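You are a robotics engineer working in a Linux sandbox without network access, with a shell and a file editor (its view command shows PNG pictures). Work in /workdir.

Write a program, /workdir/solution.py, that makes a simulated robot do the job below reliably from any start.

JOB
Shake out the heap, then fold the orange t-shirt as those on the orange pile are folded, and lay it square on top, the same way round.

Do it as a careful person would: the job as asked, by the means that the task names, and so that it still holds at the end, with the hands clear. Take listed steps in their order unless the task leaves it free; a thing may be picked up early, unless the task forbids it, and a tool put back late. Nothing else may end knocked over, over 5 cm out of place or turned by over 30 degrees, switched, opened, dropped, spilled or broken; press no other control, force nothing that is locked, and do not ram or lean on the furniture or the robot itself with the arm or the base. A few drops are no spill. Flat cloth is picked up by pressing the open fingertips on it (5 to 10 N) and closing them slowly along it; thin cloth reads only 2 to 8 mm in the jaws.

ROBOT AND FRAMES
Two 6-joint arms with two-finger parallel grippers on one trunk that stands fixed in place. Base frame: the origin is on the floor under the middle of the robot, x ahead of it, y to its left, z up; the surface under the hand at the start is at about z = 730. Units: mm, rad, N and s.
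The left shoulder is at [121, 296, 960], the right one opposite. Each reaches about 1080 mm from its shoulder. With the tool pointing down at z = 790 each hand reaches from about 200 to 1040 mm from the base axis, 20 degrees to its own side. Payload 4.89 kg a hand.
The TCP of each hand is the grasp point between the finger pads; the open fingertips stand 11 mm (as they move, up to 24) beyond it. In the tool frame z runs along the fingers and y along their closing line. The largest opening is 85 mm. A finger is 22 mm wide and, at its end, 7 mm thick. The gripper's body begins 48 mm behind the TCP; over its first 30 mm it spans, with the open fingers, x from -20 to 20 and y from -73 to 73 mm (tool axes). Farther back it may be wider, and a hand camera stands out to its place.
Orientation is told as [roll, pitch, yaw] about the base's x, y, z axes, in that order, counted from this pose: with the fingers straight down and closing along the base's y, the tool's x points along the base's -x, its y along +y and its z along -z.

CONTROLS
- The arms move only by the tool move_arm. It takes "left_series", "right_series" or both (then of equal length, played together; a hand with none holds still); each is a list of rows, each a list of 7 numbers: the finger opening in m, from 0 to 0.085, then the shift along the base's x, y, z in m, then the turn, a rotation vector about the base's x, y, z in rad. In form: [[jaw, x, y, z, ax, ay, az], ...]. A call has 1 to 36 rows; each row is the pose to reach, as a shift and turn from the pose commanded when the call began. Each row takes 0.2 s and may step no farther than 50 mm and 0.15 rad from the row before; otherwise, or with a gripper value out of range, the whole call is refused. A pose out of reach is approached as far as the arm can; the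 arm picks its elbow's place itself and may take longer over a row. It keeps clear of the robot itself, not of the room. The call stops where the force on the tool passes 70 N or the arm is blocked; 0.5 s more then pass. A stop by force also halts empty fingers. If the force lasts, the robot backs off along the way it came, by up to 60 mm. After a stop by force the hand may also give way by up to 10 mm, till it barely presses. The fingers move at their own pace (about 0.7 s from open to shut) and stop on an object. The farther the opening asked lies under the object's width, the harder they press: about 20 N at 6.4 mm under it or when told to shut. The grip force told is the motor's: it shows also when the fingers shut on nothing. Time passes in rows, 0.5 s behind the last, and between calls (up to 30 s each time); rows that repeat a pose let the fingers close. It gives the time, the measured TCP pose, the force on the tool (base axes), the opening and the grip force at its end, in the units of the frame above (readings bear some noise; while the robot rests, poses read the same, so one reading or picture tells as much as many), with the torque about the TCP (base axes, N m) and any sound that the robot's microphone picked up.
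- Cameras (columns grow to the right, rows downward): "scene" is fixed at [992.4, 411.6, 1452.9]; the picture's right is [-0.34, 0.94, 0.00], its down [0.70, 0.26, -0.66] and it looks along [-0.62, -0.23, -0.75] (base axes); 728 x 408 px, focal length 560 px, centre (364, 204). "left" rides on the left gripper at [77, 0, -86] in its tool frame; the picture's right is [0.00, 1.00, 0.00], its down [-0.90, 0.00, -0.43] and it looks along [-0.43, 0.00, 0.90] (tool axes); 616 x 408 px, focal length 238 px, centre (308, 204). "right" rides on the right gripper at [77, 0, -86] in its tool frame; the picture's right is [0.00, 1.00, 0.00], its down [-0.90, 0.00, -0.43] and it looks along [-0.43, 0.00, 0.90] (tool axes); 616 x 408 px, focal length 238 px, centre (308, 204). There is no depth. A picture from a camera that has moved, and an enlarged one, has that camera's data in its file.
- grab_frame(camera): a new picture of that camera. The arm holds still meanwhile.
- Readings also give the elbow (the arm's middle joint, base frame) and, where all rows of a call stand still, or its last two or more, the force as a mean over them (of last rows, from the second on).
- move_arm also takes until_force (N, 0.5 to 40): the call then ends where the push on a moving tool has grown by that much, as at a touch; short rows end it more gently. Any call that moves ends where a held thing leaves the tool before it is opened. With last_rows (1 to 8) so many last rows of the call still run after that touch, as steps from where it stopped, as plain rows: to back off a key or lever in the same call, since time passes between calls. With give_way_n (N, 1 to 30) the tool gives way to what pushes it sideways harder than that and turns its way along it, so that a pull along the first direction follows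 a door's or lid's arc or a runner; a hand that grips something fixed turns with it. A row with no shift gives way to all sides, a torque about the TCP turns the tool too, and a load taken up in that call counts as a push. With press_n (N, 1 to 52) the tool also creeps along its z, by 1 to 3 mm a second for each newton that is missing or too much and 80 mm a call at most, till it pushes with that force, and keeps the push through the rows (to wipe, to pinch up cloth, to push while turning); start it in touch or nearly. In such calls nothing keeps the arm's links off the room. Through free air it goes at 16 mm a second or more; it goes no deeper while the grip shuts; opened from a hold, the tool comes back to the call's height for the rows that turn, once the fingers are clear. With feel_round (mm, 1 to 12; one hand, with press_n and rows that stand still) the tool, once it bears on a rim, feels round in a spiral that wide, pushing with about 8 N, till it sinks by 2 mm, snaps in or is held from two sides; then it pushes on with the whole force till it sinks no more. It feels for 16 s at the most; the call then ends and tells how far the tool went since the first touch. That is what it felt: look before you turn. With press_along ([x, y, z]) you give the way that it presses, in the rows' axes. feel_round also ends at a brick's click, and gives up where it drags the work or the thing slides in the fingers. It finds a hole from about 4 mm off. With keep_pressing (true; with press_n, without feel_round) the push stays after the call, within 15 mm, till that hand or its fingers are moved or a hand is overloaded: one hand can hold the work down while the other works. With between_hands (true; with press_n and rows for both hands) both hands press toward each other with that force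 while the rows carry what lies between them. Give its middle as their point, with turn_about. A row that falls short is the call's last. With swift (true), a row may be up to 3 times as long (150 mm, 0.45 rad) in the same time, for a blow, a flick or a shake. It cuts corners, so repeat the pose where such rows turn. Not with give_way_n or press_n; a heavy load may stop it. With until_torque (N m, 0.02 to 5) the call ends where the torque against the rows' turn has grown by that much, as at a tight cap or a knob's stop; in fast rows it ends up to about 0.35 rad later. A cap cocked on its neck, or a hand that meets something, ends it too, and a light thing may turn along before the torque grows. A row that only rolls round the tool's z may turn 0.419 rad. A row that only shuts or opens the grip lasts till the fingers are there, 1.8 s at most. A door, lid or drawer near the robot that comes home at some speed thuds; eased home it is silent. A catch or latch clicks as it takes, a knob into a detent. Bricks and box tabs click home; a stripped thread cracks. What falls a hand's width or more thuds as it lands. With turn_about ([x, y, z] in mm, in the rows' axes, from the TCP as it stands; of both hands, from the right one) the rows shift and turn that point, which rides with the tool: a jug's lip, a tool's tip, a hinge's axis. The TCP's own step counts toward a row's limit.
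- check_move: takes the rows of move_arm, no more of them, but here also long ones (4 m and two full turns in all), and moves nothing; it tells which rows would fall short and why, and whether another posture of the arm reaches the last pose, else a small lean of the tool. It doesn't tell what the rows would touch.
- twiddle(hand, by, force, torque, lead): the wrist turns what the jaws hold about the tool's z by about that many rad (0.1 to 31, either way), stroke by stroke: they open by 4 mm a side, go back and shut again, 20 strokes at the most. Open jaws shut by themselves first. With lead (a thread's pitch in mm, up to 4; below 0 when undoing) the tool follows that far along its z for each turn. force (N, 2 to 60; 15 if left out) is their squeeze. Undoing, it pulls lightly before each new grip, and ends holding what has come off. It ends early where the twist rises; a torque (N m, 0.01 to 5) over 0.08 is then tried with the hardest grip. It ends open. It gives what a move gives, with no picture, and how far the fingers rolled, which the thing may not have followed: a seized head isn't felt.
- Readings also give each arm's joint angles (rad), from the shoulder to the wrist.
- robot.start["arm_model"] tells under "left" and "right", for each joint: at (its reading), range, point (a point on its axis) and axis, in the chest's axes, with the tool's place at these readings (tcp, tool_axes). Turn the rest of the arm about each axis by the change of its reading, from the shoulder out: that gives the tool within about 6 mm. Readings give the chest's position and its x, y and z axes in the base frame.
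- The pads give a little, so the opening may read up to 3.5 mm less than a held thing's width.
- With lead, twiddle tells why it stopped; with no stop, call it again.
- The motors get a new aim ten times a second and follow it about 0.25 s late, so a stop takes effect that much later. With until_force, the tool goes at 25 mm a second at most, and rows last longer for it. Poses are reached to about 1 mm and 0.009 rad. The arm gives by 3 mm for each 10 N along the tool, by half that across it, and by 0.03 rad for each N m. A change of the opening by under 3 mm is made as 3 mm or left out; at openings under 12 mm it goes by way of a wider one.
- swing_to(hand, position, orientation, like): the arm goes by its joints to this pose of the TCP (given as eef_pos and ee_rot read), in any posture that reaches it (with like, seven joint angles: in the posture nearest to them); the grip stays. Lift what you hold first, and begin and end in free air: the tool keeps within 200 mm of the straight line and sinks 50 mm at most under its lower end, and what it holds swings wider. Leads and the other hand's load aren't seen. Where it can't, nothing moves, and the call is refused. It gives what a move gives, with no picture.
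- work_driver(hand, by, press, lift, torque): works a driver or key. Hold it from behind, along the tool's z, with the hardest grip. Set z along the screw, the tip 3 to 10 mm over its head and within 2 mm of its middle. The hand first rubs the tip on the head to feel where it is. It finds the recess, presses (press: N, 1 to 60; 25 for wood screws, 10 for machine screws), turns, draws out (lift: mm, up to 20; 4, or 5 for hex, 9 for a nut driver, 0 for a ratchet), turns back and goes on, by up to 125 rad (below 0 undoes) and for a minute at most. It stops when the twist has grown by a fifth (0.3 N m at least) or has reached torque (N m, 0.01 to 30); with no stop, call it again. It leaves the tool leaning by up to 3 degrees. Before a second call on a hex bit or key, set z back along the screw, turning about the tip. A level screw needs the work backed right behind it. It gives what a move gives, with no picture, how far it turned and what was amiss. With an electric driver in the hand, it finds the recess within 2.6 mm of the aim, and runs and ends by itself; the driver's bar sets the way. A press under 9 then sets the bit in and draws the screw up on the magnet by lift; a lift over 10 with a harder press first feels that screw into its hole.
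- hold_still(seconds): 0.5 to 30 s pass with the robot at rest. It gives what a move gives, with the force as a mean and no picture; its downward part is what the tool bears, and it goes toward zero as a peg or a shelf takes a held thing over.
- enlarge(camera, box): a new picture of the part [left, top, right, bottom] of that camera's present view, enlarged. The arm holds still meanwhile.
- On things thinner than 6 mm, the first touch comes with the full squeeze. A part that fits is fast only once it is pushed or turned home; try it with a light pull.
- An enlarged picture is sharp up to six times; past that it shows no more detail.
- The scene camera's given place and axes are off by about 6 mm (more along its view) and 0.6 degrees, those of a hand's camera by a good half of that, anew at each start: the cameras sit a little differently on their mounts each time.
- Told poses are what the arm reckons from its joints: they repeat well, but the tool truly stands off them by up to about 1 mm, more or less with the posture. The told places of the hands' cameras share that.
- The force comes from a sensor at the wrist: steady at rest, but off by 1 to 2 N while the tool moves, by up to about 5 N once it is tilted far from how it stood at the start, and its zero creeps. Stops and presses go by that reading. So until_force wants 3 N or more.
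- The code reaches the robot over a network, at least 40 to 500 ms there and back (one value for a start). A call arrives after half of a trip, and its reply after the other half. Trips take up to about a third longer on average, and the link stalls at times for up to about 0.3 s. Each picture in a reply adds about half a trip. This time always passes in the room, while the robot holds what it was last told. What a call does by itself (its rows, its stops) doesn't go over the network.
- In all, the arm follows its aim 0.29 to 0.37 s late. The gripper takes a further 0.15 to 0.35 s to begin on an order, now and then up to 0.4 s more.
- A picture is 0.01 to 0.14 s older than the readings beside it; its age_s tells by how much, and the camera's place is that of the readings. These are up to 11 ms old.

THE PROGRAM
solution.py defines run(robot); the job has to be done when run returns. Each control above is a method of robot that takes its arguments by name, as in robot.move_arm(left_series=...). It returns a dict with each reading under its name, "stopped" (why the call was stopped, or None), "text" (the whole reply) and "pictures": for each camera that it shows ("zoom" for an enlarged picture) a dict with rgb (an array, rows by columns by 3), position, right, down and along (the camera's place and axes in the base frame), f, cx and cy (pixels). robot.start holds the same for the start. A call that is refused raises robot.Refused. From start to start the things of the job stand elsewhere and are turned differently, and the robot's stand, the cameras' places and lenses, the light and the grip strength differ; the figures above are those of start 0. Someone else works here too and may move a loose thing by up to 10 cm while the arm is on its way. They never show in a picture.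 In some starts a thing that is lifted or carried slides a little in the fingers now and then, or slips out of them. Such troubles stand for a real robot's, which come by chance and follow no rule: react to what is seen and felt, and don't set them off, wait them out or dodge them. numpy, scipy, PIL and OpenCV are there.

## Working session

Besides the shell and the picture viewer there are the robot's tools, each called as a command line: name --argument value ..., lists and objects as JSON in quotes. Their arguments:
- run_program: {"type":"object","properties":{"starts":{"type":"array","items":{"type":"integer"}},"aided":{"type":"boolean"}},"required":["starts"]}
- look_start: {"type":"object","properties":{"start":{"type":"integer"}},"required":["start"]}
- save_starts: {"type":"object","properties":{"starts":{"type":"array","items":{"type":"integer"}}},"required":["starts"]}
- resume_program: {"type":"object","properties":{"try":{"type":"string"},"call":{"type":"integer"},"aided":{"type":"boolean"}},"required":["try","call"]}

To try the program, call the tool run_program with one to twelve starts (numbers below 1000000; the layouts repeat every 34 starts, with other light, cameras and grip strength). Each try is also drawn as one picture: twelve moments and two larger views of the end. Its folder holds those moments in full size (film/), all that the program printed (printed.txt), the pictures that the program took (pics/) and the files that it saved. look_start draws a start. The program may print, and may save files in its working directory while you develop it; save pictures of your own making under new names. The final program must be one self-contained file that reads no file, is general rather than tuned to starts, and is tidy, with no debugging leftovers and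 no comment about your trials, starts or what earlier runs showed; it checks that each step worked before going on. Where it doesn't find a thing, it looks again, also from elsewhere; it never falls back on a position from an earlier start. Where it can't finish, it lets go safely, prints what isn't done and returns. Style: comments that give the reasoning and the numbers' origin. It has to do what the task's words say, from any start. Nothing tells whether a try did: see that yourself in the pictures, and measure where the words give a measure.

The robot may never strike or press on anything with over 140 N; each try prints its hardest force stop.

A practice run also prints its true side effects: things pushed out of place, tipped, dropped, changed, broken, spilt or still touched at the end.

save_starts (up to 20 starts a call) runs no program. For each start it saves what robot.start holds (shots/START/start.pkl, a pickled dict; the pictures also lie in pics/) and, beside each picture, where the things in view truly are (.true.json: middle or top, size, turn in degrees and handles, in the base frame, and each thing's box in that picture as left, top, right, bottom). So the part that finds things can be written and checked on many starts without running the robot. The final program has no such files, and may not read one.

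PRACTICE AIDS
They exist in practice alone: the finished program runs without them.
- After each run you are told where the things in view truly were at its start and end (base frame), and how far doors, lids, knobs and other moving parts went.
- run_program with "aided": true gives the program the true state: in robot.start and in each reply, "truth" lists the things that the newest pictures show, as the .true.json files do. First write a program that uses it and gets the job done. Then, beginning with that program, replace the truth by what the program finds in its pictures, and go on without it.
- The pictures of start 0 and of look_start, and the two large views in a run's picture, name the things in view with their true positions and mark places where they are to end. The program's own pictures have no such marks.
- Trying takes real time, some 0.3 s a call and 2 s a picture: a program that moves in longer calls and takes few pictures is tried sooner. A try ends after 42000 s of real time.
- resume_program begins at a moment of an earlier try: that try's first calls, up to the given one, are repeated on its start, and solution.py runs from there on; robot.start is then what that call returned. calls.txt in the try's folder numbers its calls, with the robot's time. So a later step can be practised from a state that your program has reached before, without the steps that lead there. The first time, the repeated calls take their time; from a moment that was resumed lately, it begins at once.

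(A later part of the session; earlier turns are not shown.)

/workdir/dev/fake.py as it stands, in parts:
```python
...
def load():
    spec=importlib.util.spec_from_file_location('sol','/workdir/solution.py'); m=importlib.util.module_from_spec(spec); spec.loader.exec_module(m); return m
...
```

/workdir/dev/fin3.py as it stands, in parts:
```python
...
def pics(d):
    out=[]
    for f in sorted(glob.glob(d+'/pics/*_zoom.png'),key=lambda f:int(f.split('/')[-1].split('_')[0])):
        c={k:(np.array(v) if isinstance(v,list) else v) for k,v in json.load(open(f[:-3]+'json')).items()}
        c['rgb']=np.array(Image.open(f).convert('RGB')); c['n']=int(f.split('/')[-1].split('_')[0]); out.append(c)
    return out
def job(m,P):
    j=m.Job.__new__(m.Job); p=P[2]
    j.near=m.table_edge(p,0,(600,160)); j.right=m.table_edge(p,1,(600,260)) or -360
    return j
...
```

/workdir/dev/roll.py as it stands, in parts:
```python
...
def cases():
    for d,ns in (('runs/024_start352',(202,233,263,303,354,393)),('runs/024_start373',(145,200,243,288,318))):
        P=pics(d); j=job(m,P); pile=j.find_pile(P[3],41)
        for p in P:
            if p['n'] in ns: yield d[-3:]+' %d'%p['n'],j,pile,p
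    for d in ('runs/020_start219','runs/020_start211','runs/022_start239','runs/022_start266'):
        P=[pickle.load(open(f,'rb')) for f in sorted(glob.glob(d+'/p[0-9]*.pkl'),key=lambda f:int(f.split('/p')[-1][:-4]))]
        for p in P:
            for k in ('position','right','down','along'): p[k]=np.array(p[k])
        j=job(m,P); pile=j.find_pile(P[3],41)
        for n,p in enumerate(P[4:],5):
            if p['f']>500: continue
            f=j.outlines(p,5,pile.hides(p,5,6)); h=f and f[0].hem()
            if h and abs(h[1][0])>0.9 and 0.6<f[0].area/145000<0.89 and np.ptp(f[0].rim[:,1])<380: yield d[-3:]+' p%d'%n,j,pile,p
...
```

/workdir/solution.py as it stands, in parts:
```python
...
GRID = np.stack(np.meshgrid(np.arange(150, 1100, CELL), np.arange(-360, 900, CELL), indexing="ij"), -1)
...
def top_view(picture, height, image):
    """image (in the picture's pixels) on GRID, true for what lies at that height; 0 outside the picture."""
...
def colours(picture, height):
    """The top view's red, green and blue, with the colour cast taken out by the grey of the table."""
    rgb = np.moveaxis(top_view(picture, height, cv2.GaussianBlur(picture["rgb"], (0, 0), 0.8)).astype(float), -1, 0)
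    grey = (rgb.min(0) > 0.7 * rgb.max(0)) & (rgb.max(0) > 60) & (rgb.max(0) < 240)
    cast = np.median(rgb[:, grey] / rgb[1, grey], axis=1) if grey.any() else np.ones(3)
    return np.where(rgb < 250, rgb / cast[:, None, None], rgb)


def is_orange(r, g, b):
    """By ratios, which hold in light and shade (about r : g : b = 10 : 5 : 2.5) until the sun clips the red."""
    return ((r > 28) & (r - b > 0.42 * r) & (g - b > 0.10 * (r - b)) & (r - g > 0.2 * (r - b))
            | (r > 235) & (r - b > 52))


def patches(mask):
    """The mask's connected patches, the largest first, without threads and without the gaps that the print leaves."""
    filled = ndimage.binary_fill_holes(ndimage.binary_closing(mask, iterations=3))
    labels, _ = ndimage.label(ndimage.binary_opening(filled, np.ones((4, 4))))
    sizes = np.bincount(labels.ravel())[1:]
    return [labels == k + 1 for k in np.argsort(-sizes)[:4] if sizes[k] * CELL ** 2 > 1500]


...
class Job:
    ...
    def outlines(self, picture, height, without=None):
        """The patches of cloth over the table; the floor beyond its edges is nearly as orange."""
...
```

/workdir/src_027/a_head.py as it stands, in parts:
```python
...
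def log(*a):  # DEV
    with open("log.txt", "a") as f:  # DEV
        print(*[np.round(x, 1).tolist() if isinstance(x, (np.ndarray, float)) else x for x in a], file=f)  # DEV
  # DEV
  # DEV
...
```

View /workdir/view/a.png

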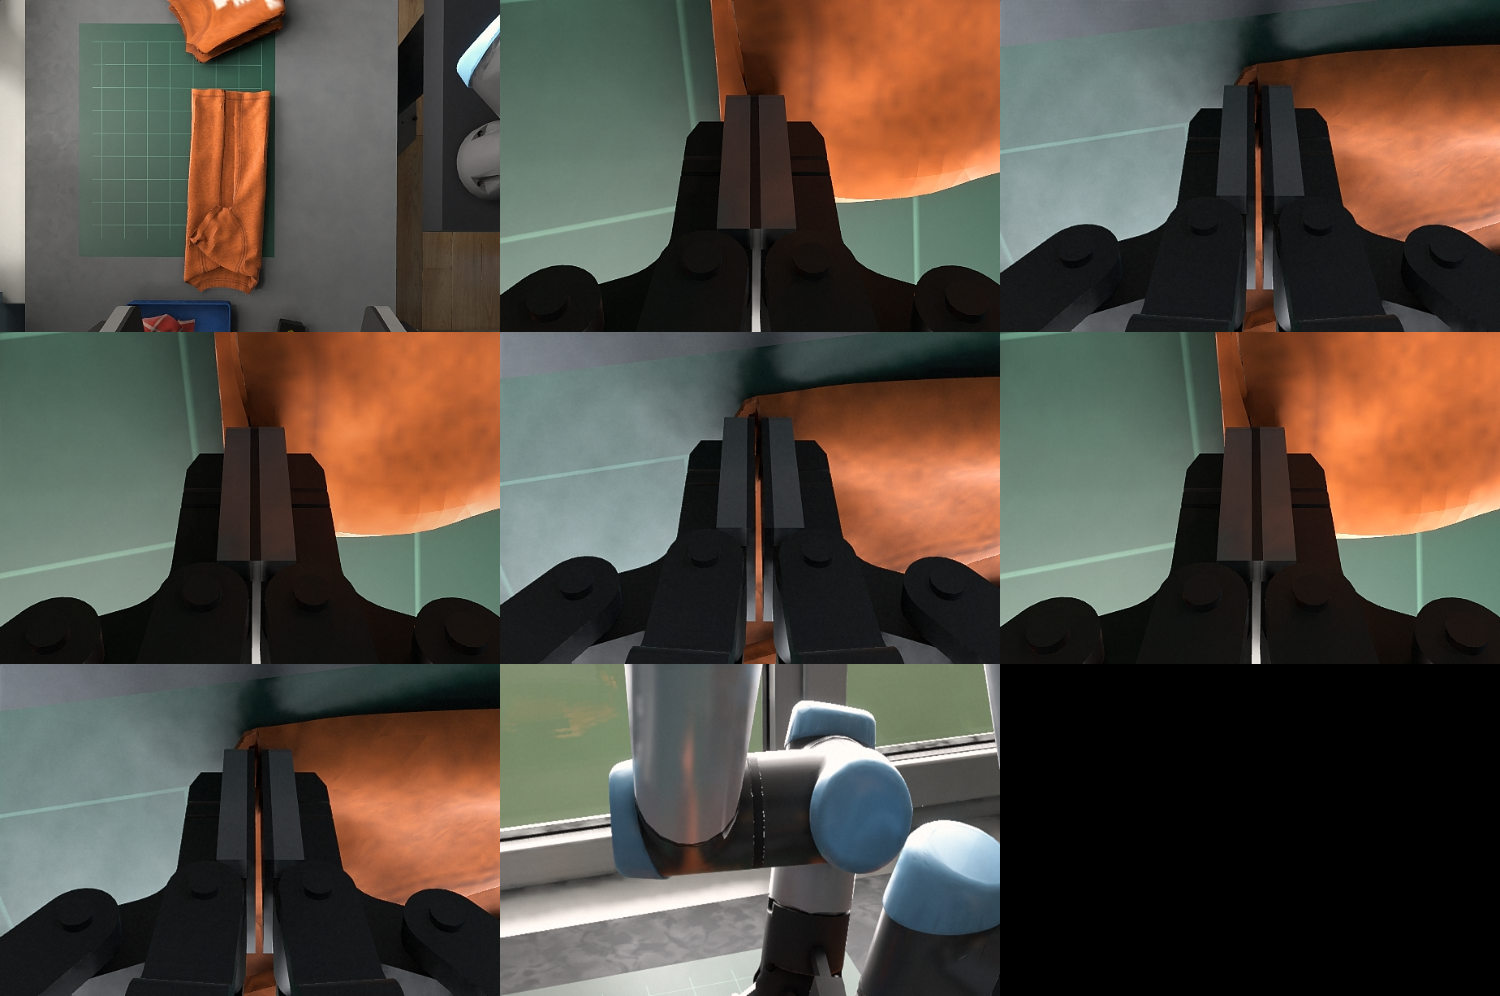

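```bash
cd /workdir; for r in 020 022 024 026; do d=$(ls -d runs/${r}_* | head -1); echo $d; ls $d | head -8 | paste -sd' '; grep -m2 "^picture" $d/log.txt | cut -c1-200; done; grep -h -B3 -A4 "^HALF" runs/026_start29*/log.txt | cut -c1-330 | head -40; cat runs/028_start436/pics/081_zoom.json; cat runs/027_start408/pics/002_zoom.json
```

```text
runs/020_start204
calls.txt film.png hang13.pkl log.txt p01.pkl p02.pkl p03.pkl p04.pkl
picture 1 []
picture 2 []
runs/022_start239
calls.txt film.png hang14.pkl log.txt p01.pkl p02.pkl p03.pkl p04.pkl
picture 1 [([[720.0, 410.0, 732.0], [663.0, 399.0, 731.0], [616.0, 499.0, 731.0], [702.0, 326.0, 731.0]], [560.0, 425.0, 732.0], 0.2, 848.0)]
picture 2 [([[720.0, 410.0, 732.0], [663.0, 399.0, 731.0], [616.0, 499.0, 731.0], [702.0, 326.0, 731.0]], [560.0, 425.0, 732.0], 0.2, 848.0)]
runs/024_start341
calls.txt film.png printed.txt solution.py
runs/026_start274
calls.txt film.png hang14.pkl log.txt p01.pkl p02.pkl p03.pkl p04.pkl
picture 1 [([[720.0, 410.0, 732.0], [663.0, 399.0, 731.0], [616.0, 499.0, 731.0], [702.0, 326.0, 731.0]], [560.0, 425.0, 732.0], 0.2, 848.0)]
picture 2 [([[720.0, 410.0, 732.0], [663.0, 399.0, 731.0], [616.0, 499.0, 731.0], [702.0, 326.0, 731.0]], [560.0, 425.0, 732.0], 0.2, 848.0)]
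picture 11 [([[603.0, 189.0, 739.0], [560.0, 207.0, 740.0], [659.0, 519.0, 755.0], [519.0, 529.0, 746.0]], [585.0, 618.0, 732.0], 0.48, 766.0)]
look: area 70360.0 print 28 wall 686.2
side: length 445.2 crease -7.7 1.4 out hem -0.2 out sleeve -1.0
HALF 447.8 173.3 0.9 room 17.8 {'left': array([646.64975091, 193.86616335]), 'right': array([512.20491082, 201.8794819 ])} {'left': (np.float64(-0.02993113433334571), np.float64(-0.20000000000000007), np.float64(0.0)), 'right': (np.float64(-0.02993113433334571), np.float64(0.19999999999999984), np.float64(0.0))}
  call 58 t=166.1 dt=3.9 real 22  l [650.0, 193.0, 754.0] o=41.4 r [509.0, 202.0, 744.0] o=40.3
  call 59 t=169.4 dt=3.3 real 104  l [648.0, 194.0, 751.0] o=0.0 r [512.0, 202.0, 735.0] o=1.5 [0.6, 1.6, 2.5] [-1.7, -0.2, 6.0]
  call 60 t=172.0 dt=2.6 real 91  l [648.0, 193.0, 748.0] o=50.0
  call 61 t=176.0 dt=4.0 real 199  l [645.0, 193.0, 735.0] o=0.0 [-0.1, 0.6, 6.4]
--
picture 21 [([[630.0, 207.0, 747.0], [522.0, 221.0, 745.0], [640.0, 522.0, 756.0], [531.0, 536.0, 742.0]], [574.0, 633.0, 732.0], 0.54, 759.0)]
look: area 79584.0 print 168 wall 686.2
side: length 449.6 crease -6.7 1.8 out hem 5.5 out sleeve -0.4
HALF 449.0 200.2 0.9 room 26.6 {'left': array([654.78148909, 213.96708397]), 'right': array([490.84304396, 211.9666565 ])} {'left': (np.float64(-0.006944458858490599), np.float64(-0.10000000000000009), np.float64(0.16373956059647785)), 'right': (np.float64(-0.006944458858490599), np.float64(0.19999999999999984), np.float64(0.163
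  call 139 t=406.8 dt=4.0 real 16  l [655.0, 213.0, 745.0] o=40.0 r [487.0, 211.0, 746.0] o=40.0
  call 140 t=411.2 dt=4.4 real 106  l [654.0, 215.0, 734.0] o=3.0 r [491.0, 212.0, 735.0] o=1.5 [0.6, 0.1, 6.1] [-1.3, -2.3, 5.7]
travel 377.3 pull 80
  call 141 t=415.6 dt=4.4 real 79  l [655.0, 512.0, 750.0] o=3.0 r [492.0, 509.0, 751.0] o=1.5
--
picture 32 [([[563.0, 220.0, 751.0], [511.0, 222.0, 749.0], [599.0, 552.0, 742.0], [497.0, 555.0, 753.0]], [556.0, 638.0, 732.0], 0.5, 762.0)]
look: area 76924.0 print 4 wall 686.2
side: length 441.2 crease -2.4 1.5 out hem -21.3 out sleeve -13.8
HALF 443.1 187.3 0.9 room 27.5 {'left': array([600.42090847, 222.03326903]), 'right': array([469.86850196, 221.92645386])} {'left': (np.float64(-0.01960525983878192), np.float64(-0.20000000000000007), np.float64(0.18450506990028326)), 'right': (np.float64(-0.01960525983878192), np.float64(0.19999999999999984), np.float64(0.18450
  call 230 t=678.2 dt=3.7 real 11  l [602.0, 221.0, 744.0] o=40.7 r [469.0, 219.0, 744.0] o=40.0
  call 231 t=681.4 dt=3.2 real 49  l [600.0, 223.0, 735.0] o=3.0 r [472.0, 222.0, 734.0] o=3.0 [0.6, -1.2, 7.8] [-1.1, -1.4, 7.4]
travel 375.3 pull 80
  call 232 t=686.6 dt=5.2 real 112  l [604.0, 519.0, 751.0] o=3.0 r [477.0, 518.0, 751.0] o=3.0
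--
picture 42 [([[619.0, 210.0, 748.0], [535.0, 214.0, 747.0], [622.0, 535.0, 758.0], [525.0, 550.0, 735.0]], [568.0, 637.0, 732.0], 0.53, 758.0)]
look: area 80844.0 print 544 wall 686.2
side: length 447.1 crease -2.3 1.3 out hem -6.0 out sleeve -9.1
HALF 448.9 194.3 0.9 room 23.1 {'left': array([648.93762443, 215.96918392]), 'right': array([492.9110497 , 213.96935105])} {'left': (np.float64(-0.00628905491422227), np.float64(-0.10000000000000009), np.float64(0.07724631954497324)), 'right': (np.float64(-0.00628905491422227), np.float64(0.19999999999999984), np.float64(0.07724
  call 307 t=909.7 dt=3.9 real 10  l [649.0, 215.0, 746.0] o=40.0 r [490.0, 213.0, 745.0] o=39.6
  call 308 t=913.2 dt=3.5 real 61  l [648.0, 217.0, 733.0] o=2.2 r [493.0, 214.0, 736.0] o=1.5 [-1.1, 0.9, 6.6] [-1.3, -0.5, 5.1]
travel 386.0 pull 90
  call 309 t=918.0 dt=4.8 real 81  l [649.0, 513.0, 751.0] o=2.2 r [494.0, 509.0, 751.0] o=1.5
--
picture 11 [([[600.0, 150.0, 742.0], [568.0, 162.0, 749.0], [643.0, 470.0, 762.0], [516.0, 486.0, 749.0]], [580.0, 576.0, 732.0], 0.46, 762.0)]
look: area 69640.0 print 0 wall 649.4
side: length 440.0 crease -4.9 1.5 out hem -0.4 out sleeve -0.3
HALF 443.0 170.7 0.9 room 21.9 {'left': array([653.53194118, 165.94765913]), 'right': array([521.04618794, 159.9894954 ])} {'left': (np.float64(0.011904200035491641), np.float64(-0.20000000000000007), np.float64(0.04727634548524621)), 'right': (np.float64(0.011904200035491641), np.float64(0.19999999999999984), np.float64(0.04727
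{"position": [538.7, 582.0, 1368.0], "right": [-1.0, -0.0035, 0.0058], "down": [-0.0034, 1.0, 0.0084], "along": [-0.0057, 0.0084, -1.0], "f": 352.0, "cx": 308.0, "cy": 301.6, "age_s": 0.022}{"position": [460.3, 380.0, 1370.1], "right": [1.0, -0.0012, -0.0024], "down": [-0.0012, -1.0, 0.0029], "along": [-0.0025, -0.0029, -1.0], "f": 352.0, "cx": 308.0, "cy": 301.6, "age_s": 0.034}grep: runs/024_start341/log.txt: No such file or directory
```

```bash
cd /workdir; cat > dev/h2.py <<'E'
"""Aided runs: where the hem's spots lay against the true hem, and what the jaws read."""
import sys,re,glob,pickle; sys.path.insert(0,'/workdir/dev')
import numpy as np
np.set_printoptions(suppress=True,linewidth=200)
for d in sorted(glob.glob('runs/022_*')+glob.glob('runs/026_*')+sys.argv[1:]):
    L=open(d+'/log.txt').read().split('\n'); shot=None
    for i,l in enumerate(L):
        if l.startswith('picture'): shot=int(l.split()[1])
        if l.startswith('camera error'): ce=l[13:]
        if l.startswith('HALF'):
            sp=[np.array([float(v) for v in s.split(',')]) for s in re.findall(r'array\(\[([^\]]*)\]',l)]
            p=pickle.load(open(d+'/p%02d.pkl'%shot,'rb'))
            t=[x for x in (p['truth'] or []) if x['name']=='orange t-shirt']
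            if not t: continue
            c=np.array(t[0]['corners'])[:,:2]; c=c[np.argsort(c[:,1])]; h=c[:2]
            dep=[s[1]-np.interp(s[0],np.sort(h[:,0]),h[np.argsort(h[:,0]),1]) for s in sp]
            room=float(l.split()[5]); plan=12+max(26-room,0)
            os_=[re.findall(r'([lr]) \[[^\]]*\] o=([\d.]+)',x) for x in L[i+2:i+8:2] if x.startswith('  call')]
            out=[]
            for x in L[i+2:i+8]:
                if not x.startswith('  call'): break
                o=re.findall(r'([lr]) \[[^\]]*\] o=([\d.]+)',x)
                if float(o[0][1])<12: out.append(' '.join(a+b for a,b in o))
            print(d[5:],shot,'L',l.split()[1],'true L %.0f'%(c[2:,1].max()-h[:,1].mean()),'plan %.0f'%plan,'true depth',np.round(dep),'err',np.round(np.array(dep)-plan),'off-axis %.0f'%(p['position'][1]-sp[0][1]),out,ce)
E
python3 dev/h2.py
```

```text
022_start239 12 L 446.0 true L 427 plan 12 true depth [7. 9.] err [-6. -3.] off-axis 353 ['l1.7 r1.7'] [-2.7, -3.0] 81.2
022_start242 11 L 451.2 true L 420 plan 15 true depth [-0.  5.] err [-15. -10.] off-axis 348 ['l2.4 r3.2'] [2.6, 5.7] 77.5
022_start244 11 L 446.0 true L 428 plan 12 true depth [11.  8.] err [-1. -4.] off-axis 341 ['l2.7 r2.7'] [1.8, -2.7] 80.8
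022_start250 11 L 443.2 true L 438 plan 12 true depth [7. 5.] err [-5. -7.] off-axis 356 ['l2.0 r2.0'] [7.8, 1.0] 82.6
022_start255 11 L 450.9 true L 418 plan 18 true depth [1. 2.] err [-17. -16.] off-axis 353 ['l2.4 r2.4'] [-0.9, -0.1] 87.8
022_start257 11 L 447.6 true L 444 plan 12 true depth [11.  5.] err [-1. -7.] off-axis 343 ['l3.1 r1.7'] [-4.2, 1.0] 84.2
022_start258 12 L 445.6 true L 424 plan 12 true depth [13.  8.] err [ 1. -4.] off-axis 335 ['l2.4 r2.4'] [-0.8, 2.7] 78.8
022_start263 12 L 446.7 true L 421 plan 12 true depth [7. 3.] err [-5. -9.] off-axis 337 ['l0.0 r1.5', 'l0.0', 'l1.5'] [-0.6, 6.1] 88.0
022_start271 15 L 443.9 true L 437 plan 12 true depth [7. 7.] err [-5. -5.] off-axis 338 ['l2.0 r2.5'] [-3.1, 8.4] 74.4
026_start274 12 L 449.2 true L 439 plan 16 true depth [8. 4.] err [ -8. -12.] off-axis 352 ['l1.9 r2.4'] [8.4, 1.3] 86.2
026_start288 11 L 440.4 true L 424 plan 12 true depth [14. 15.] err [2. 3.] off-axis 348 ['l2.4 r3.6'] [-4.3, 2.1] 83.8
026_start290 11 L 447.8 true L 439 plan 20 true depth [3. 6.] err [-17. -14.] off-axis 350 ['l0.0 r1.5', 'l0.0', 'l3.3'] [3.5, 6.6] 75.5
026_start290 21 L 449.0 true L 437 plan 12 true depth [4. 4.] err [-8. -8.] off-axis 340 ['l3.0 r1.5'] [3.5, 6.6] 75.5
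026_start290 32 L 443.1 true L 423 plan 12 true depth [10. 10.] err [-2. -2.] off-axis 339 ['l3.0 r3.0'] [3.5, 6.6] 75.5
026_start290 42 L 448.9 true L 440 plan 15 true depth [4. 5.] err [-11. -10.] off-axis 343 ['l2.2 r1.5'] [3.5, 6.6] 75.5
026_start293 11 L 443.0 true L 434 plan 16 true depth [11.  9.] err [-5. -7.] off-axis 345 ['l2.0 r0.0', 'r0.0', 'r0.0'] [-0.3, 2.2] 85.4
026_start296 11 L 446.0 true L 437 plan 12 true depth [11.  5.] err [-1. -7.] off-axis 342 ['l3.6 r2.8'] [0.4, 1.7] 92.6
```

```bash
cd /workdir; cat > dev/h3.py <<'E'
import re,glob,collections,sys
st=collections.defaultdict(list)
for d in sorted(sum([glob.glob('runs/%s_*'%r) for r in sys.argv[1:]],[])):
    try: L=open(d+'/log.txt').read().split('\n')
    except: continue
    for i,l in enumerate(L):
        k=l.split(' ')[0]
        if k in('ONE','TWO','HEM','CREASE','SIDE','HALF','pack'):
            if k=='HEM': k=l[:9]
            presses=[]
            for x in L[i+1:i+9]:
                if not x.startswith('  '): break
                o=re.findall(r'([lr]) \[[^\]]*\] o=([\d.]+)',x)
                if o and x.rstrip().endswith(']') and float(o[0][1])<20:
                    presses.append([float(b) for a,b in o])
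                    if min(presses[-1])>0.6: break
            if presses: st[k].append((d[5:],presses))
for k,v in st.items():
    bad=[x for x in v if len(x[1])>1]
    print(k,len(v),'retried',len(bad),bad)
E
python3 dev/h3.py 020 022 026; python3 dev/fin3.py all runs/027_start419 runs/027_start427 runs/027_start439
```

```text
ONE 107 retried 3 [('026_start274', [[0.0], [0.0], [0.0]]), ('026_start290', [[0.0], [0.0], [0.0]]), ('026_start293', [[0.0], [3.6]])]
TWO 193 retried 11 [('020_start219', [[2.2, 0.0], [3.7]]), ('020_start219', [[3.3, 0.0], [0.0], [4.1]]), ('020_start219', [[3.3, 0.0], [2.2]]), ('020_start219', [[3.0, 0.0], [2.2]]), ('020_start219', [[3.3, 0.0], [0.0], [1.1]]), ('020_start237', [[2.8, 0.0], [0.0], [0.0]]), ('022_start239', [[2.7, 0.0], [2.3]]), ('026_start293', [[2.0, 0.0], [2.0]]), ('026_start293', [[2.4, 0.0], [0.0], [0.0]]), ('026_start293', [[2.4, 0.0], [0.0], [0.0]]), ('026_start293', [[2.4, 0.0], [0.0], [0.0]])]
HEM False 91 retried 3 [('020_start211', [[2.9, 0.0], [0.0], [0.0]]), ('020_start212', [[2.9, 0.0], [0.0], [0.0]]), ('026_start293', [[4.4, 0.0], [0.0], [0.0]])]
CREASE 42 retried 0 []
SIDE 41 retried 2 [('026_start293', [[0.0], [0.0], [0.0]]), ('026_start293', [[0.0, 2.4], [0.0], [14.4]])]
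HALF 31 retried 3 [('022_start263', [[0.0, 1.5], [0.0], [1.5]]), ('026_start290', [[0.0, 1.5], [0.0], [3.3]]), ('026_start293', [[2.0, 0.0], [0.0], [0.0]])]
pack 25 retried 0 []
HEM True 27 retried 0 []
027_start419 102 pile 222x180 overhang far,left,near,right [-0.0, -0.2, -1.9, 1.7] shift [-18.5, 9.5] bulge 53.9
027_start419 235 pile 223x180 overhang far,left,near,right [-27.0, 5.3, -31.8, -2.5] shift [26.0, 1.4] bulge 23.4
027_start419 320 pile 224x180 overhang far,left,near,right [2.0, 7.0, 0.2, 4.6] shift [26.7, 15.3] bulge 10.0
027_start427 104 pile 221x181 overhang far,left,near,right [3.4, 12.2, 8.1, -2.9] shift [7.5, 14.8] bulge 12.4
027_start427 192 pile 221x181 overhang far,left,near,right [-3.6, -3.6, 18.5, 4.2] shift [-1.2, 3.5] bulge 8.5
027_start439 109 pile 221x182 overhang far,left,near,right [10.4, -1.0, 4.1, 12.3] shift [13.0, 2.6] bulge 13.9
027_start439 192 pile 221x182 overhang far,left,near,right [9.1, 7.2, 4.1, 0.9] shift [9.8, 8.1] bulge 6.3
```

View /workdir/view/a.png

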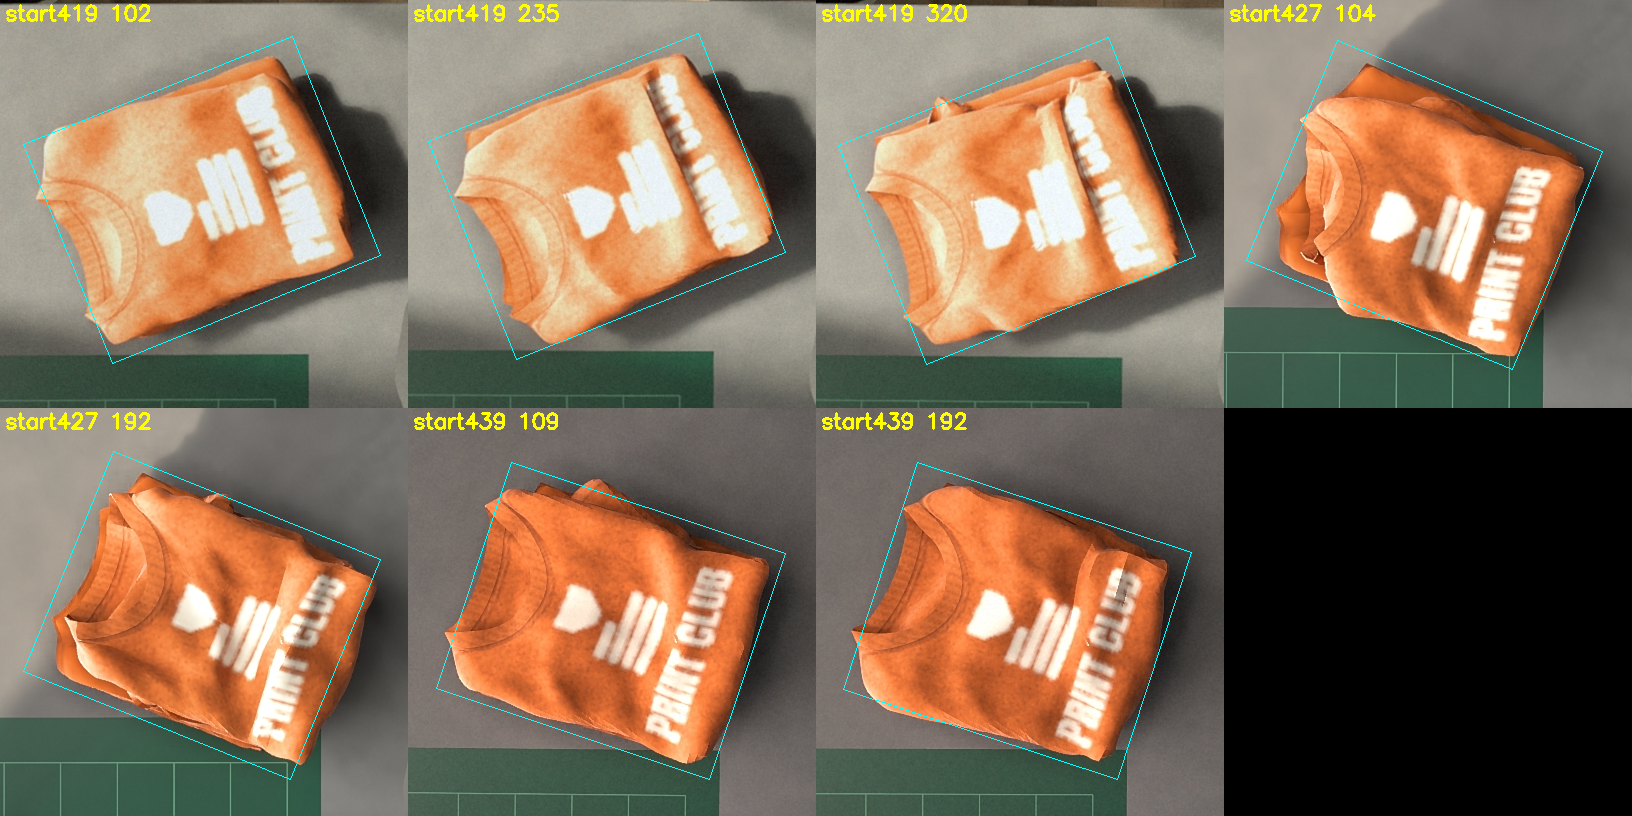

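```bash
cd /workdir; cat > dev/h4.py <<'E'
import sys; sys.path.insert(0,'/workdir/dev')
from fin3 import *
d='runs/027_start419'; m=load(sys.argv[1] if len(sys.argv)>1 else d+'/solution.py'); P=pics(d); j=job(m,P); tiles=[]
for i,p in enumerate(P):
    if p['n'] in (102,235,320) or i+2<len(P) and P[i+2]['n'] in (102,235):
        rgb=m.colours(p,53); raw=np.moveaxis(m.top_view(p,53,p['rgb']).astype(float),-1,0)
        grey=(raw.min(0)>0.7*raw.max(0))&(raw.max(0)>60)&(raw.max(0)<240)
        print(p['n'],'cast',np.median(raw[:,grey]/raw[1,grey],axis=1).round(3),'table p50,99',np.percentile(raw[0][grey],(50,99)))
        s=j.outlines(p,53)[0]
        im=np.moveaxis(rgb,0,-1).clip(0,255).astype(np.uint8); o=m.is_orange(*rgb)
        v=np.zeros_like(im); v[o]=(200,100,0); 
        for q in s.print: c=((q-m.GRID[0,0])/2).astype(int); v[c[0],c[1]]=(255,255,255)
        for q in s.rim: c=((q-m.GRID[0,0])/2).astype(int); v[c[0],c[1]]=(0,255,255)
        d_=np.clip((rgb[0]-rgb[2])*3,0,255).astype(np.uint8)*(rgb[0]>235); d_=cv2.applyColorMap(d_.astype(np.uint8),cv2.COLORMAP_JET)[...,::-1]
        c=((np.array([682,11])-m.GRID[0,0])/2).astype(int); w=np.s_[c[0]-80:c[0]+80,c[1]-80:c[1]+80]
        tiles.append(cv2.resize(np.vstack([im[w],v[w],d_[w]]),None,fx=2,fy=2,interpolation=cv2.INTER_NEAREST))
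        b=rgb[0]>235; print('  r-b histogram of clipped',np.histogram((rgb[0]-rgb[2])[b],np.arange(-20,81,10))[0])
cv2.imwrite('view/a.png',np.hstack(tiles)[...,::-1])
E
python3 dev/h4.py
```

```text
85 cast [1.018 1.    0.923] table p50,99 [162. 234.]
  r-b histogram of clipped [0 0 0 1 0 0 0 0 0 0]
102 cast [1.019 1.    0.922] table p50,99 [159. 232.]
  r-b histogram of clipped [0 0 0 0 0 0 0 0 0 0]
220 cast [1.018 1.    0.923] table p50,99 [161. 233.]
  r-b histogram of clipped [0 0 0 0 0 0 0 0 0 0]
235 cast [1.019 1.    0.923] table p50,99 [160. 236.]
  r-b histogram of clipped [ 6 14 12 13  8  7  5  5 10 10]
320 cast [1.018 1.    0.923] table p50,99 [164. 235.]
  r-b histogram of clipped [571  69  72  72  85 117 146 152 222 281]
```

View /workdir/view/a.png

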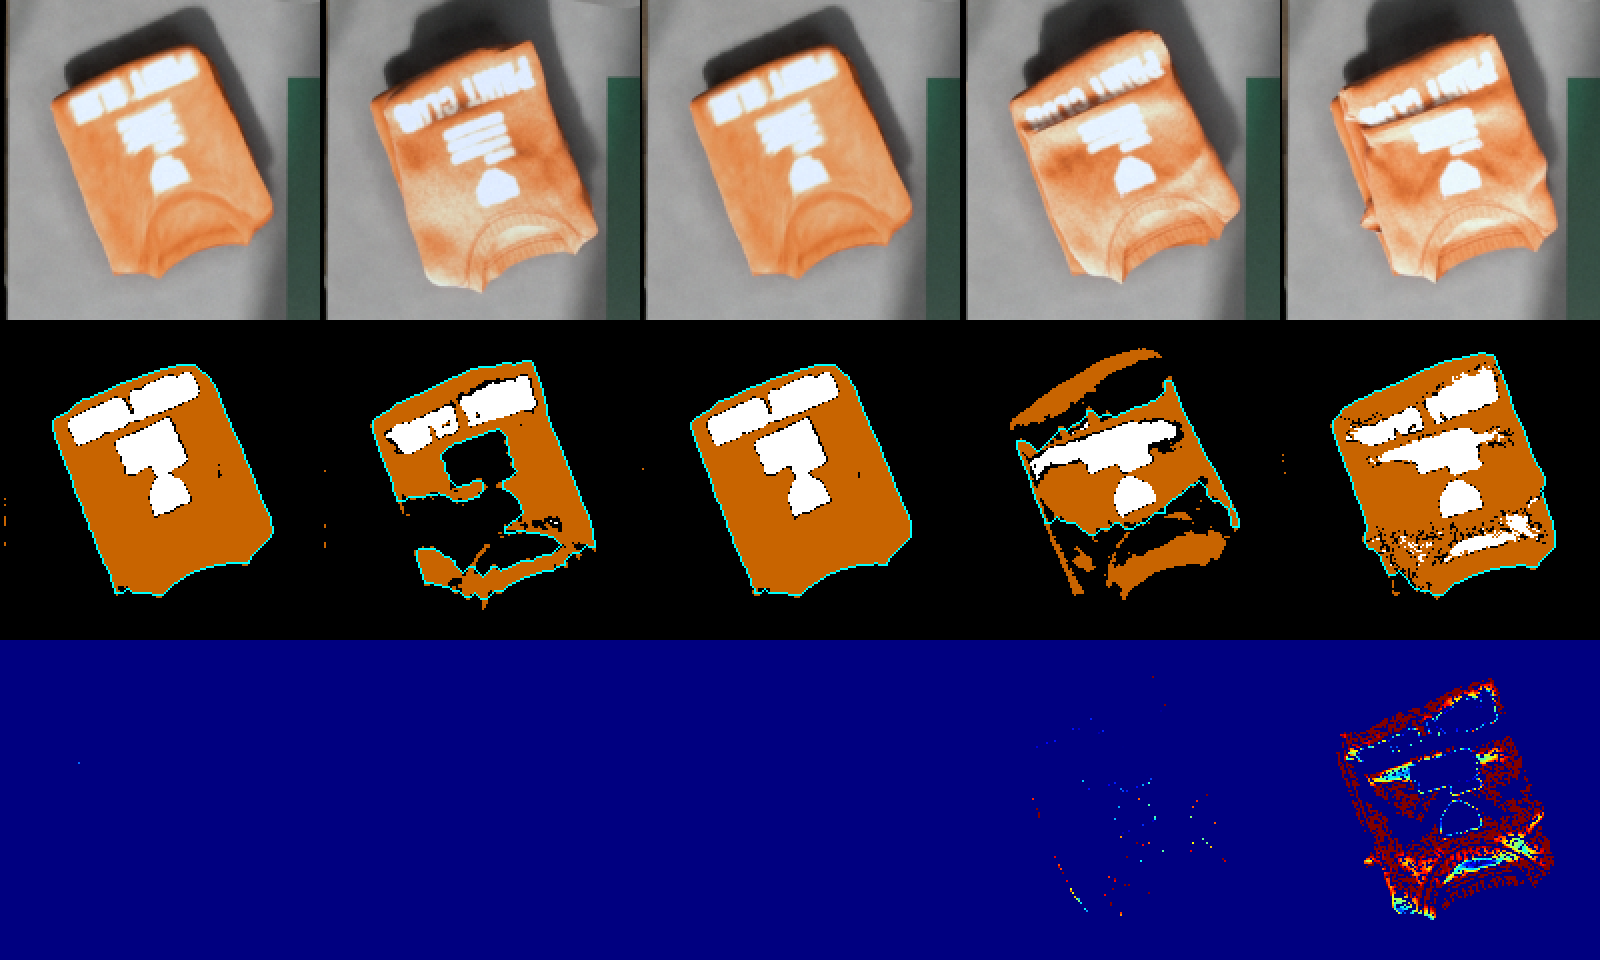

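```bash
cd /workdir; cat > dev/h5.py <<'E'
"""How outlines change with another rule for sunlit cloth, over the pictures of all runs."""
import sys,pickle; sys.path.insert(0,'/workdir/dev')
from fin3 import *
m=load('src_027/solution.py')
old=m.is_orange
R,D=float(sys.argv[1]),float(sys.argv[2])
def new(r,g,b): return ((r > 28) & (r - b > 0.42 * r) & (g - b > 0.10 * (r - b)) & (r - g > 0.2 * (r - b)) | (r > R) & (r - b > D))
res=[]
for d in sorted(sum([glob.glob('runs/%s_*'%r) for r in ('020','022','024','026','027')],[])):
    P=pics(d) if glob.glob(d+'/pics/*zoom.png') else []
    if not P:
        for f in sorted(glob.glob(d+'/p[0-9]*.pkl')):
            p=pickle.load(open(f,'rb')); p['n']=int(f[-6:-4]); P.append({k:(np.array(v) if isinstance(v,list) and k!='truth' else v) for k,v in p.items()})
    P=[p for p in P if p['along'][2]<-0.98]
    if len(P)<4: continue
    j=job(m,P)
    if not j.near: continue
    worst=(0,)
    for p in P[2:]:
        rgb=m.colours(p,5); on=(m.GRID[...,0]>j.near+2)&(m.GRID[...,1]>j.right+2)
        a,b=old(*rgb)&on,new(*rgb)&on
        if (a!=b).sum()<20: continue
        A,B=(np.any(m.patches(x) or [x&False],axis=0) for x in (a,b))
        pr=[((m.ndimage.binary_erosion(X,iterations=4))&(rgb.min(0)>0.68*rgb.max(0))&~x).sum()*4 for X,x in ((A,a),(B,b))]
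        ch=(A!=B).sum()*4
        if ch>=worst[0]: worst=(ch,d,p['n'],pr,rgb,A,B)
    if worst[0]: res.append(worst); print(worst[:4],flush=True)
res.sort(key=lambda w:-w[0]); tiles=[]
for ch,d,n,pr,rgb,A,B in res[:12]:
    im=np.ascontiguousarray(np.moveaxis(rgb,0,-1).clip(0,255).astype(np.uint8))
    im[B&~m.ndimage.binary_erosion(B)]=(0,0,255); im[A&~m.ndimage.binary_erosion(A)]=(0,255,255)
    c=np.argwhere(A!=B).mean(0).astype(int); c=np.clip(c,150,np.array(im.shape[:2])-150)
    im=cv2.resize(im[c[0]-150:c[0]+150,c[1]-150:c[1]+150],(400,400)); cv2.putText(im,'%s %d ch%d'%(d[5:],n,ch),(4,16),0,0.5,(255,255,0),1); tiles.append(im)
while len(tiles)%4: tiles.append(tiles[0]*0)
cv2.imwrite('view/a.png',np.vstack([np.hstack(tiles[k:k+4]) for k in range(0,len(tiles),4)])[...,::-1])
E
time python3 dev/h5.py 205 30
```

```text
(np.int64(3468), 'runs/020_start204', 5, [np.int64(1368), np.int64(2396)])
(np.int64(3124), 'runs/020_start206', 5, [np.int64(2448), np.int64(1968)])
(np.int64(2660), 'runs/020_start207', 6, [np.int64(7656), np.int64(5868)])
(np.int64(4500), 'runs/020_start209', 27, [np.int64(1756), np.int64(2032)])
(np.int64(3092), 'runs/020_start211', 32, [np.int64(1764), np.int64(1240)])
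(np.int64(2308), 'runs/020_start212', 9, [np.int64(1332), np.int64(1808)])
(np.int64(2788), 'runs/020_start213', 9, [np.int64(2416), np.int64(3116)])
(np.int64(2440), 'runs/020_start214', 5, [np.int64(2220), np.int64(3104)])
(np.int64(2392), 'runs/020_start218', 5, [np.int64(2320), np.int64(1896)])
(np.int64(5244), 'runs/020_start219', 54, [np.int64(2704), np.int64(1864)])
(np.int64(3404), 'runs/020_start220', 11, [np.int64(2412), np.int64(3528)])
(np.int64(1800), 'runs/020_start237', 13, [np.int64(1420), np.int64(1552)])
(np.int64(2396), 'runs/022_start239', 20, [np.int64(1988), np.int64(2272)])
(np.int64(2504), 'runs/022_start242', 5, [np.int64(20), np.int64(416)])
(np.int64(2848), 'runs/022_start244', 5, [np.int64(2596), np.int64(4292)])
(np.int64(5284), 'runs/022_start249', 6, [np.int64(768), np.int64(3560)])
(np.int64(3196), 'runs/022_start250', 9, [np.int64(6008), np.int64(1392)])
(np.int64(1856), 'runs/022_start255', 15, [np.int64(1284), np.int64(1088)])
(np.int64(3312), 'runs/022_start257', 13, [np.int64(2864), np.int64(1888)])
(np.int64(4680), 'runs/022_start258', 13, [np.int64(1440), np.int64(2320)])
(np.int64(5648), 'runs/022_start260', 6, [np.int64(2068), np.int64(4616)])
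(np.int64(5652), 'runs/022_start263', 5, [np.int64(1724), np.int64(1572)])
(np.int64(1104), 'runs/022_start266', 30, [np.int64(1544), np.int64(1156)])
(np.int64(2584), 'runs/022_start271', 19, [np.int64(5036), np.int64(4060)])
(np.int64(3044), 'runs/026_start274', 9, [np.int64(2492), np.int64(2212)])
(np.int64(2580), 'runs/026_start275', 14, [np.int64(9428), np.int64(7776)])
(np.int64(1728), 'runs/026_start277', 6, [np.int64(1628), np.int64(1084)])
(np.int64(2368), 'runs/026_start279', 13, [np.int64(6384), np.int64(2616)])
(np.int64(2888), 'runs/026_start281', 17, [np.int64(9136), np.int64(8944)])
(np.int64(3116), 'runs/026_start282', 11, [np.int64(5624), np.int64(5096)])
(np.int64(5324), 'runs/026_start285', 5, [np.int64(1552), np.int64(3084)])
(np.int64(11612), 'runs/026_start287', 3, [np.int64(4436), np.int64(1552)])
(np.int64(2736), 'runs/026_start288', 7, [np.int64(2616), np.int64(2664)])
(np.int64(28148), 'runs/026_start290', 35, [np.int64(3268), np.int64(7952)])
(np.int64(2980), 'runs/026_start293', 33, [np.int64(5408), np.int64(4088)])
(np.int64(1360), 'runs/026_start296', 5, [np.int64(1528), np.int64(1352)])
(np.int64(3156), 'runs/027_start408', 16, [np.int64(1724), np.int64(1940)])
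(np.int64(2548), 'runs/027_start412', 16, [np.int64(872), np.int64(548)])
(np.int64(3644), 'runs/027_start414', 79, [np.int64(1192), np.int64(1876)])
(np.int64(14916), 'runs/027_start419', 235, [np.int64(6320), np.int64(7408)])
(np.int64(2332), 'runs/027_start420', 60, [np.int64(6144), np.int64(1104)])
(np.int64(4444), 'runs/027_start422', 16, [np.int64(1780), np.int64(3636)])
(np.int64(688), 'runs/027_start426', 50, [np.int64(4436), np.int64(3896)])
(np.int64(3252), 'runs/027_start427', 117, [np.int64(2792), np.int64(2232)])
(np.int64(2216), 'runs/027_start429', 24, [np.int64(1840), np.int64(948)])
(np.int64(8340), 'runs/027_start433', 16, [np.int64(180), np.int64(1652)])
(np.int64(2000), 'runs/027_start436', 180, [np.int64(1968), np.int64(1680)])
(np.int64(5784), 'runs/027_start439', 146, [np.int64(3496), np.int64(2100)])
real	2m22.822s
user	2m21.670s
sys	0m1.487s
```

View /workdir/view/a.png

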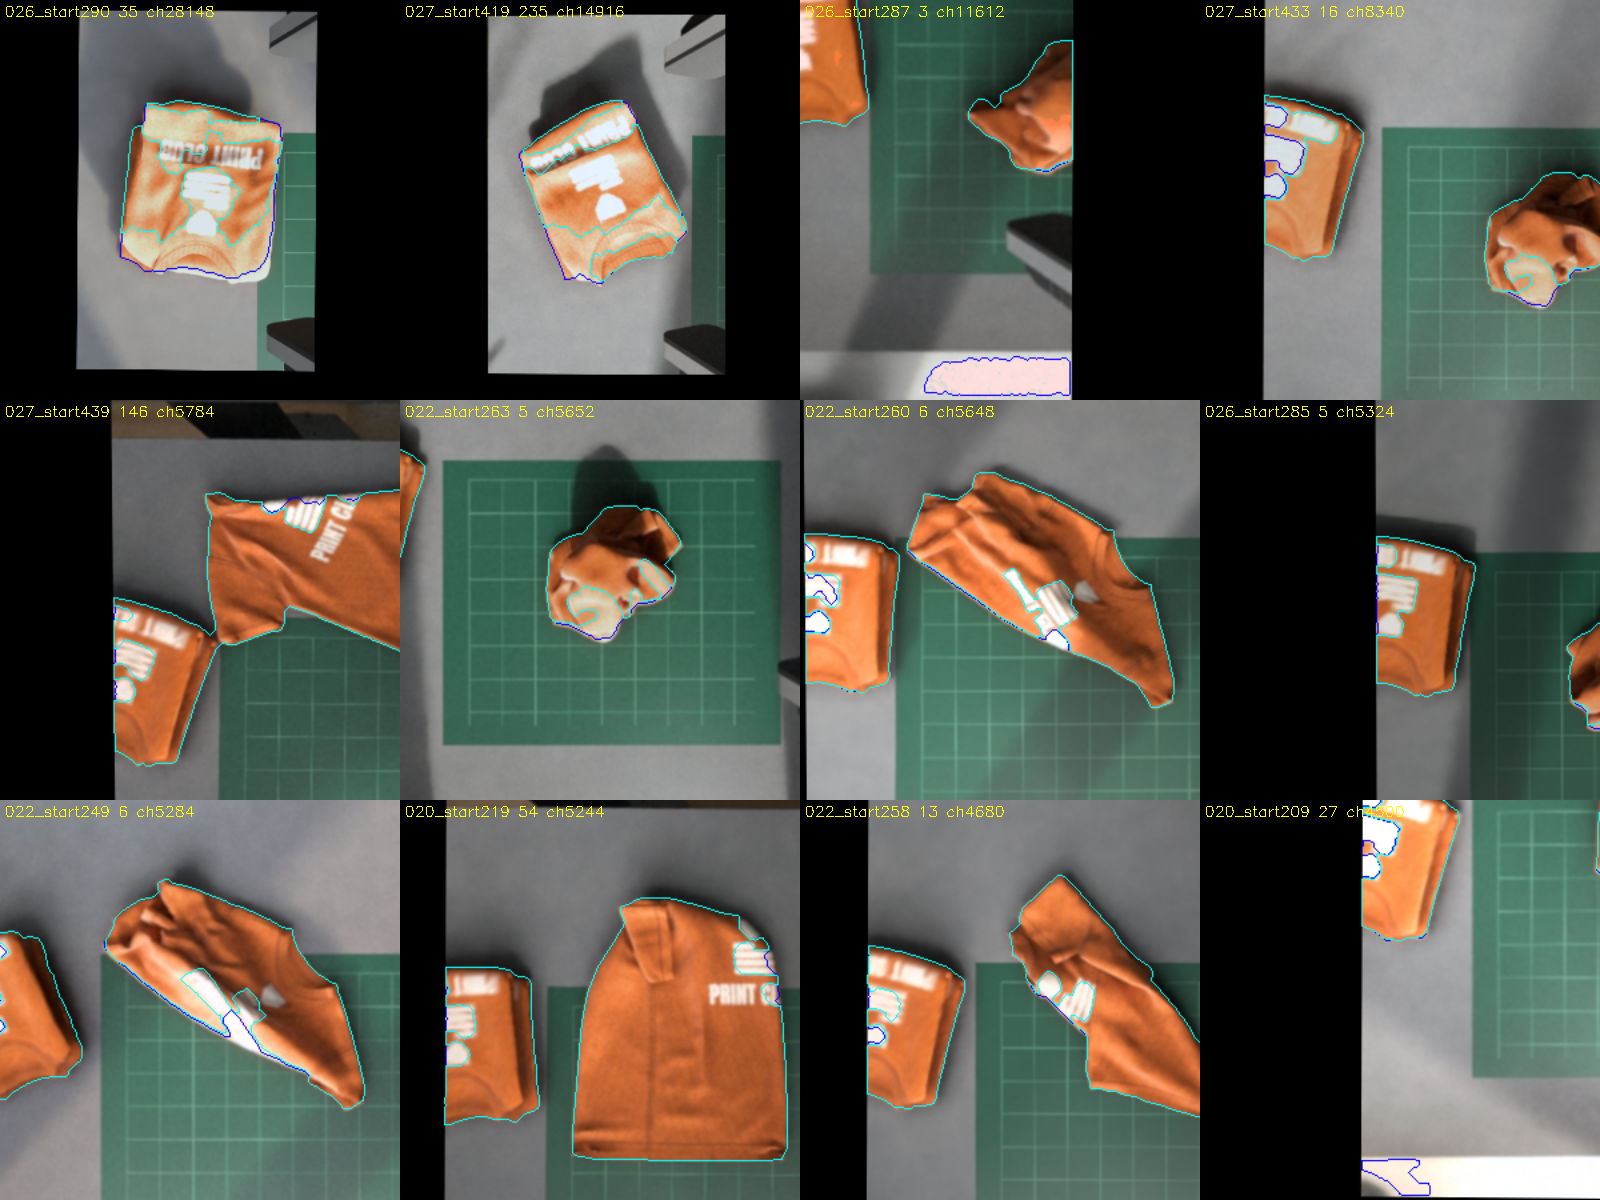

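```bash
cd /workdir; sed -i 's/| (r > R) & (r - b > D))/| (r > 235) \& (r - b > 52) | (r > R) \& (r - b > D) \& (g - b > 0.5 * (r - b)))/' dev/h5.py; python3 - <<'E'
s=open('/workdir/dev/h5.py').read()
s=s.replace("        if ch>=worst[0]:","        ch=max(ch,abs(pr[0]-pr[1]))\n        if ch>=worst[0]:")
open('/workdir/dev/h5.py','w').write(s)
E
python3 dev/h5.py 205 34 | sed 's/np.int64//g' | sort -t'(' -k3 -n -r | head -24
```

```text
((27916), 'runs/026_start290', 35, [(3268), (8872)])
((14632), 'runs/027_start419', 235, [(6320), (9084)])
((7760), 'runs/027_start433', 16, [(180), (2008)])
((5028), 'runs/022_start263', 5, [(1724), (2304)])
((4532), 'runs/022_start260', 6, [(2068), (5844)])
((4428), 'runs/022_start249', 6, [(768), (3824)])
((3464), 'runs/027_start414', 61, [(6252), (6940)])
((2744), 'runs/022_start244', 5, [(2596), (4424)])
((2432), 'runs/026_start275', 9, [(7888), (9896)])
((2296), 'runs/026_start281', 17, [(9136), (9384)])
((2156), 'runs/026_start288', 7, [(2616), (2864)])
((2052), 'runs/022_start239', 20, [(1988), (2456)])
((1956), 'runs/027_start429', 24, [(1840), (3284)])
((1796), 'runs/027_start412', 70, [(12), (1032)])
((1732), 'runs/026_start279', 16, [(7124), (8244)])
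((1688), 'runs/022_start271', 19, [(5036), (5120)])
((1168), 'runs/020_start207', 19, [(4980), (5384)])
((1140), 'runs/027_start422', 33, [(2472), (2840)])
((972), 'runs/020_start220', 3, [(6044), (6044)])
((968), 'runs/020_start219', 12, [(5148), (4180)])
((956), 'runs/020_start209', 20, [(1672), (1528)])
((932), 'runs/022_start258', 10, [(6952), (7112)])
((796), 'runs/022_start266', 3, [(7700), (6904)])
((688), 'runs/020_start237', 15, [(6800), (6112)])
```

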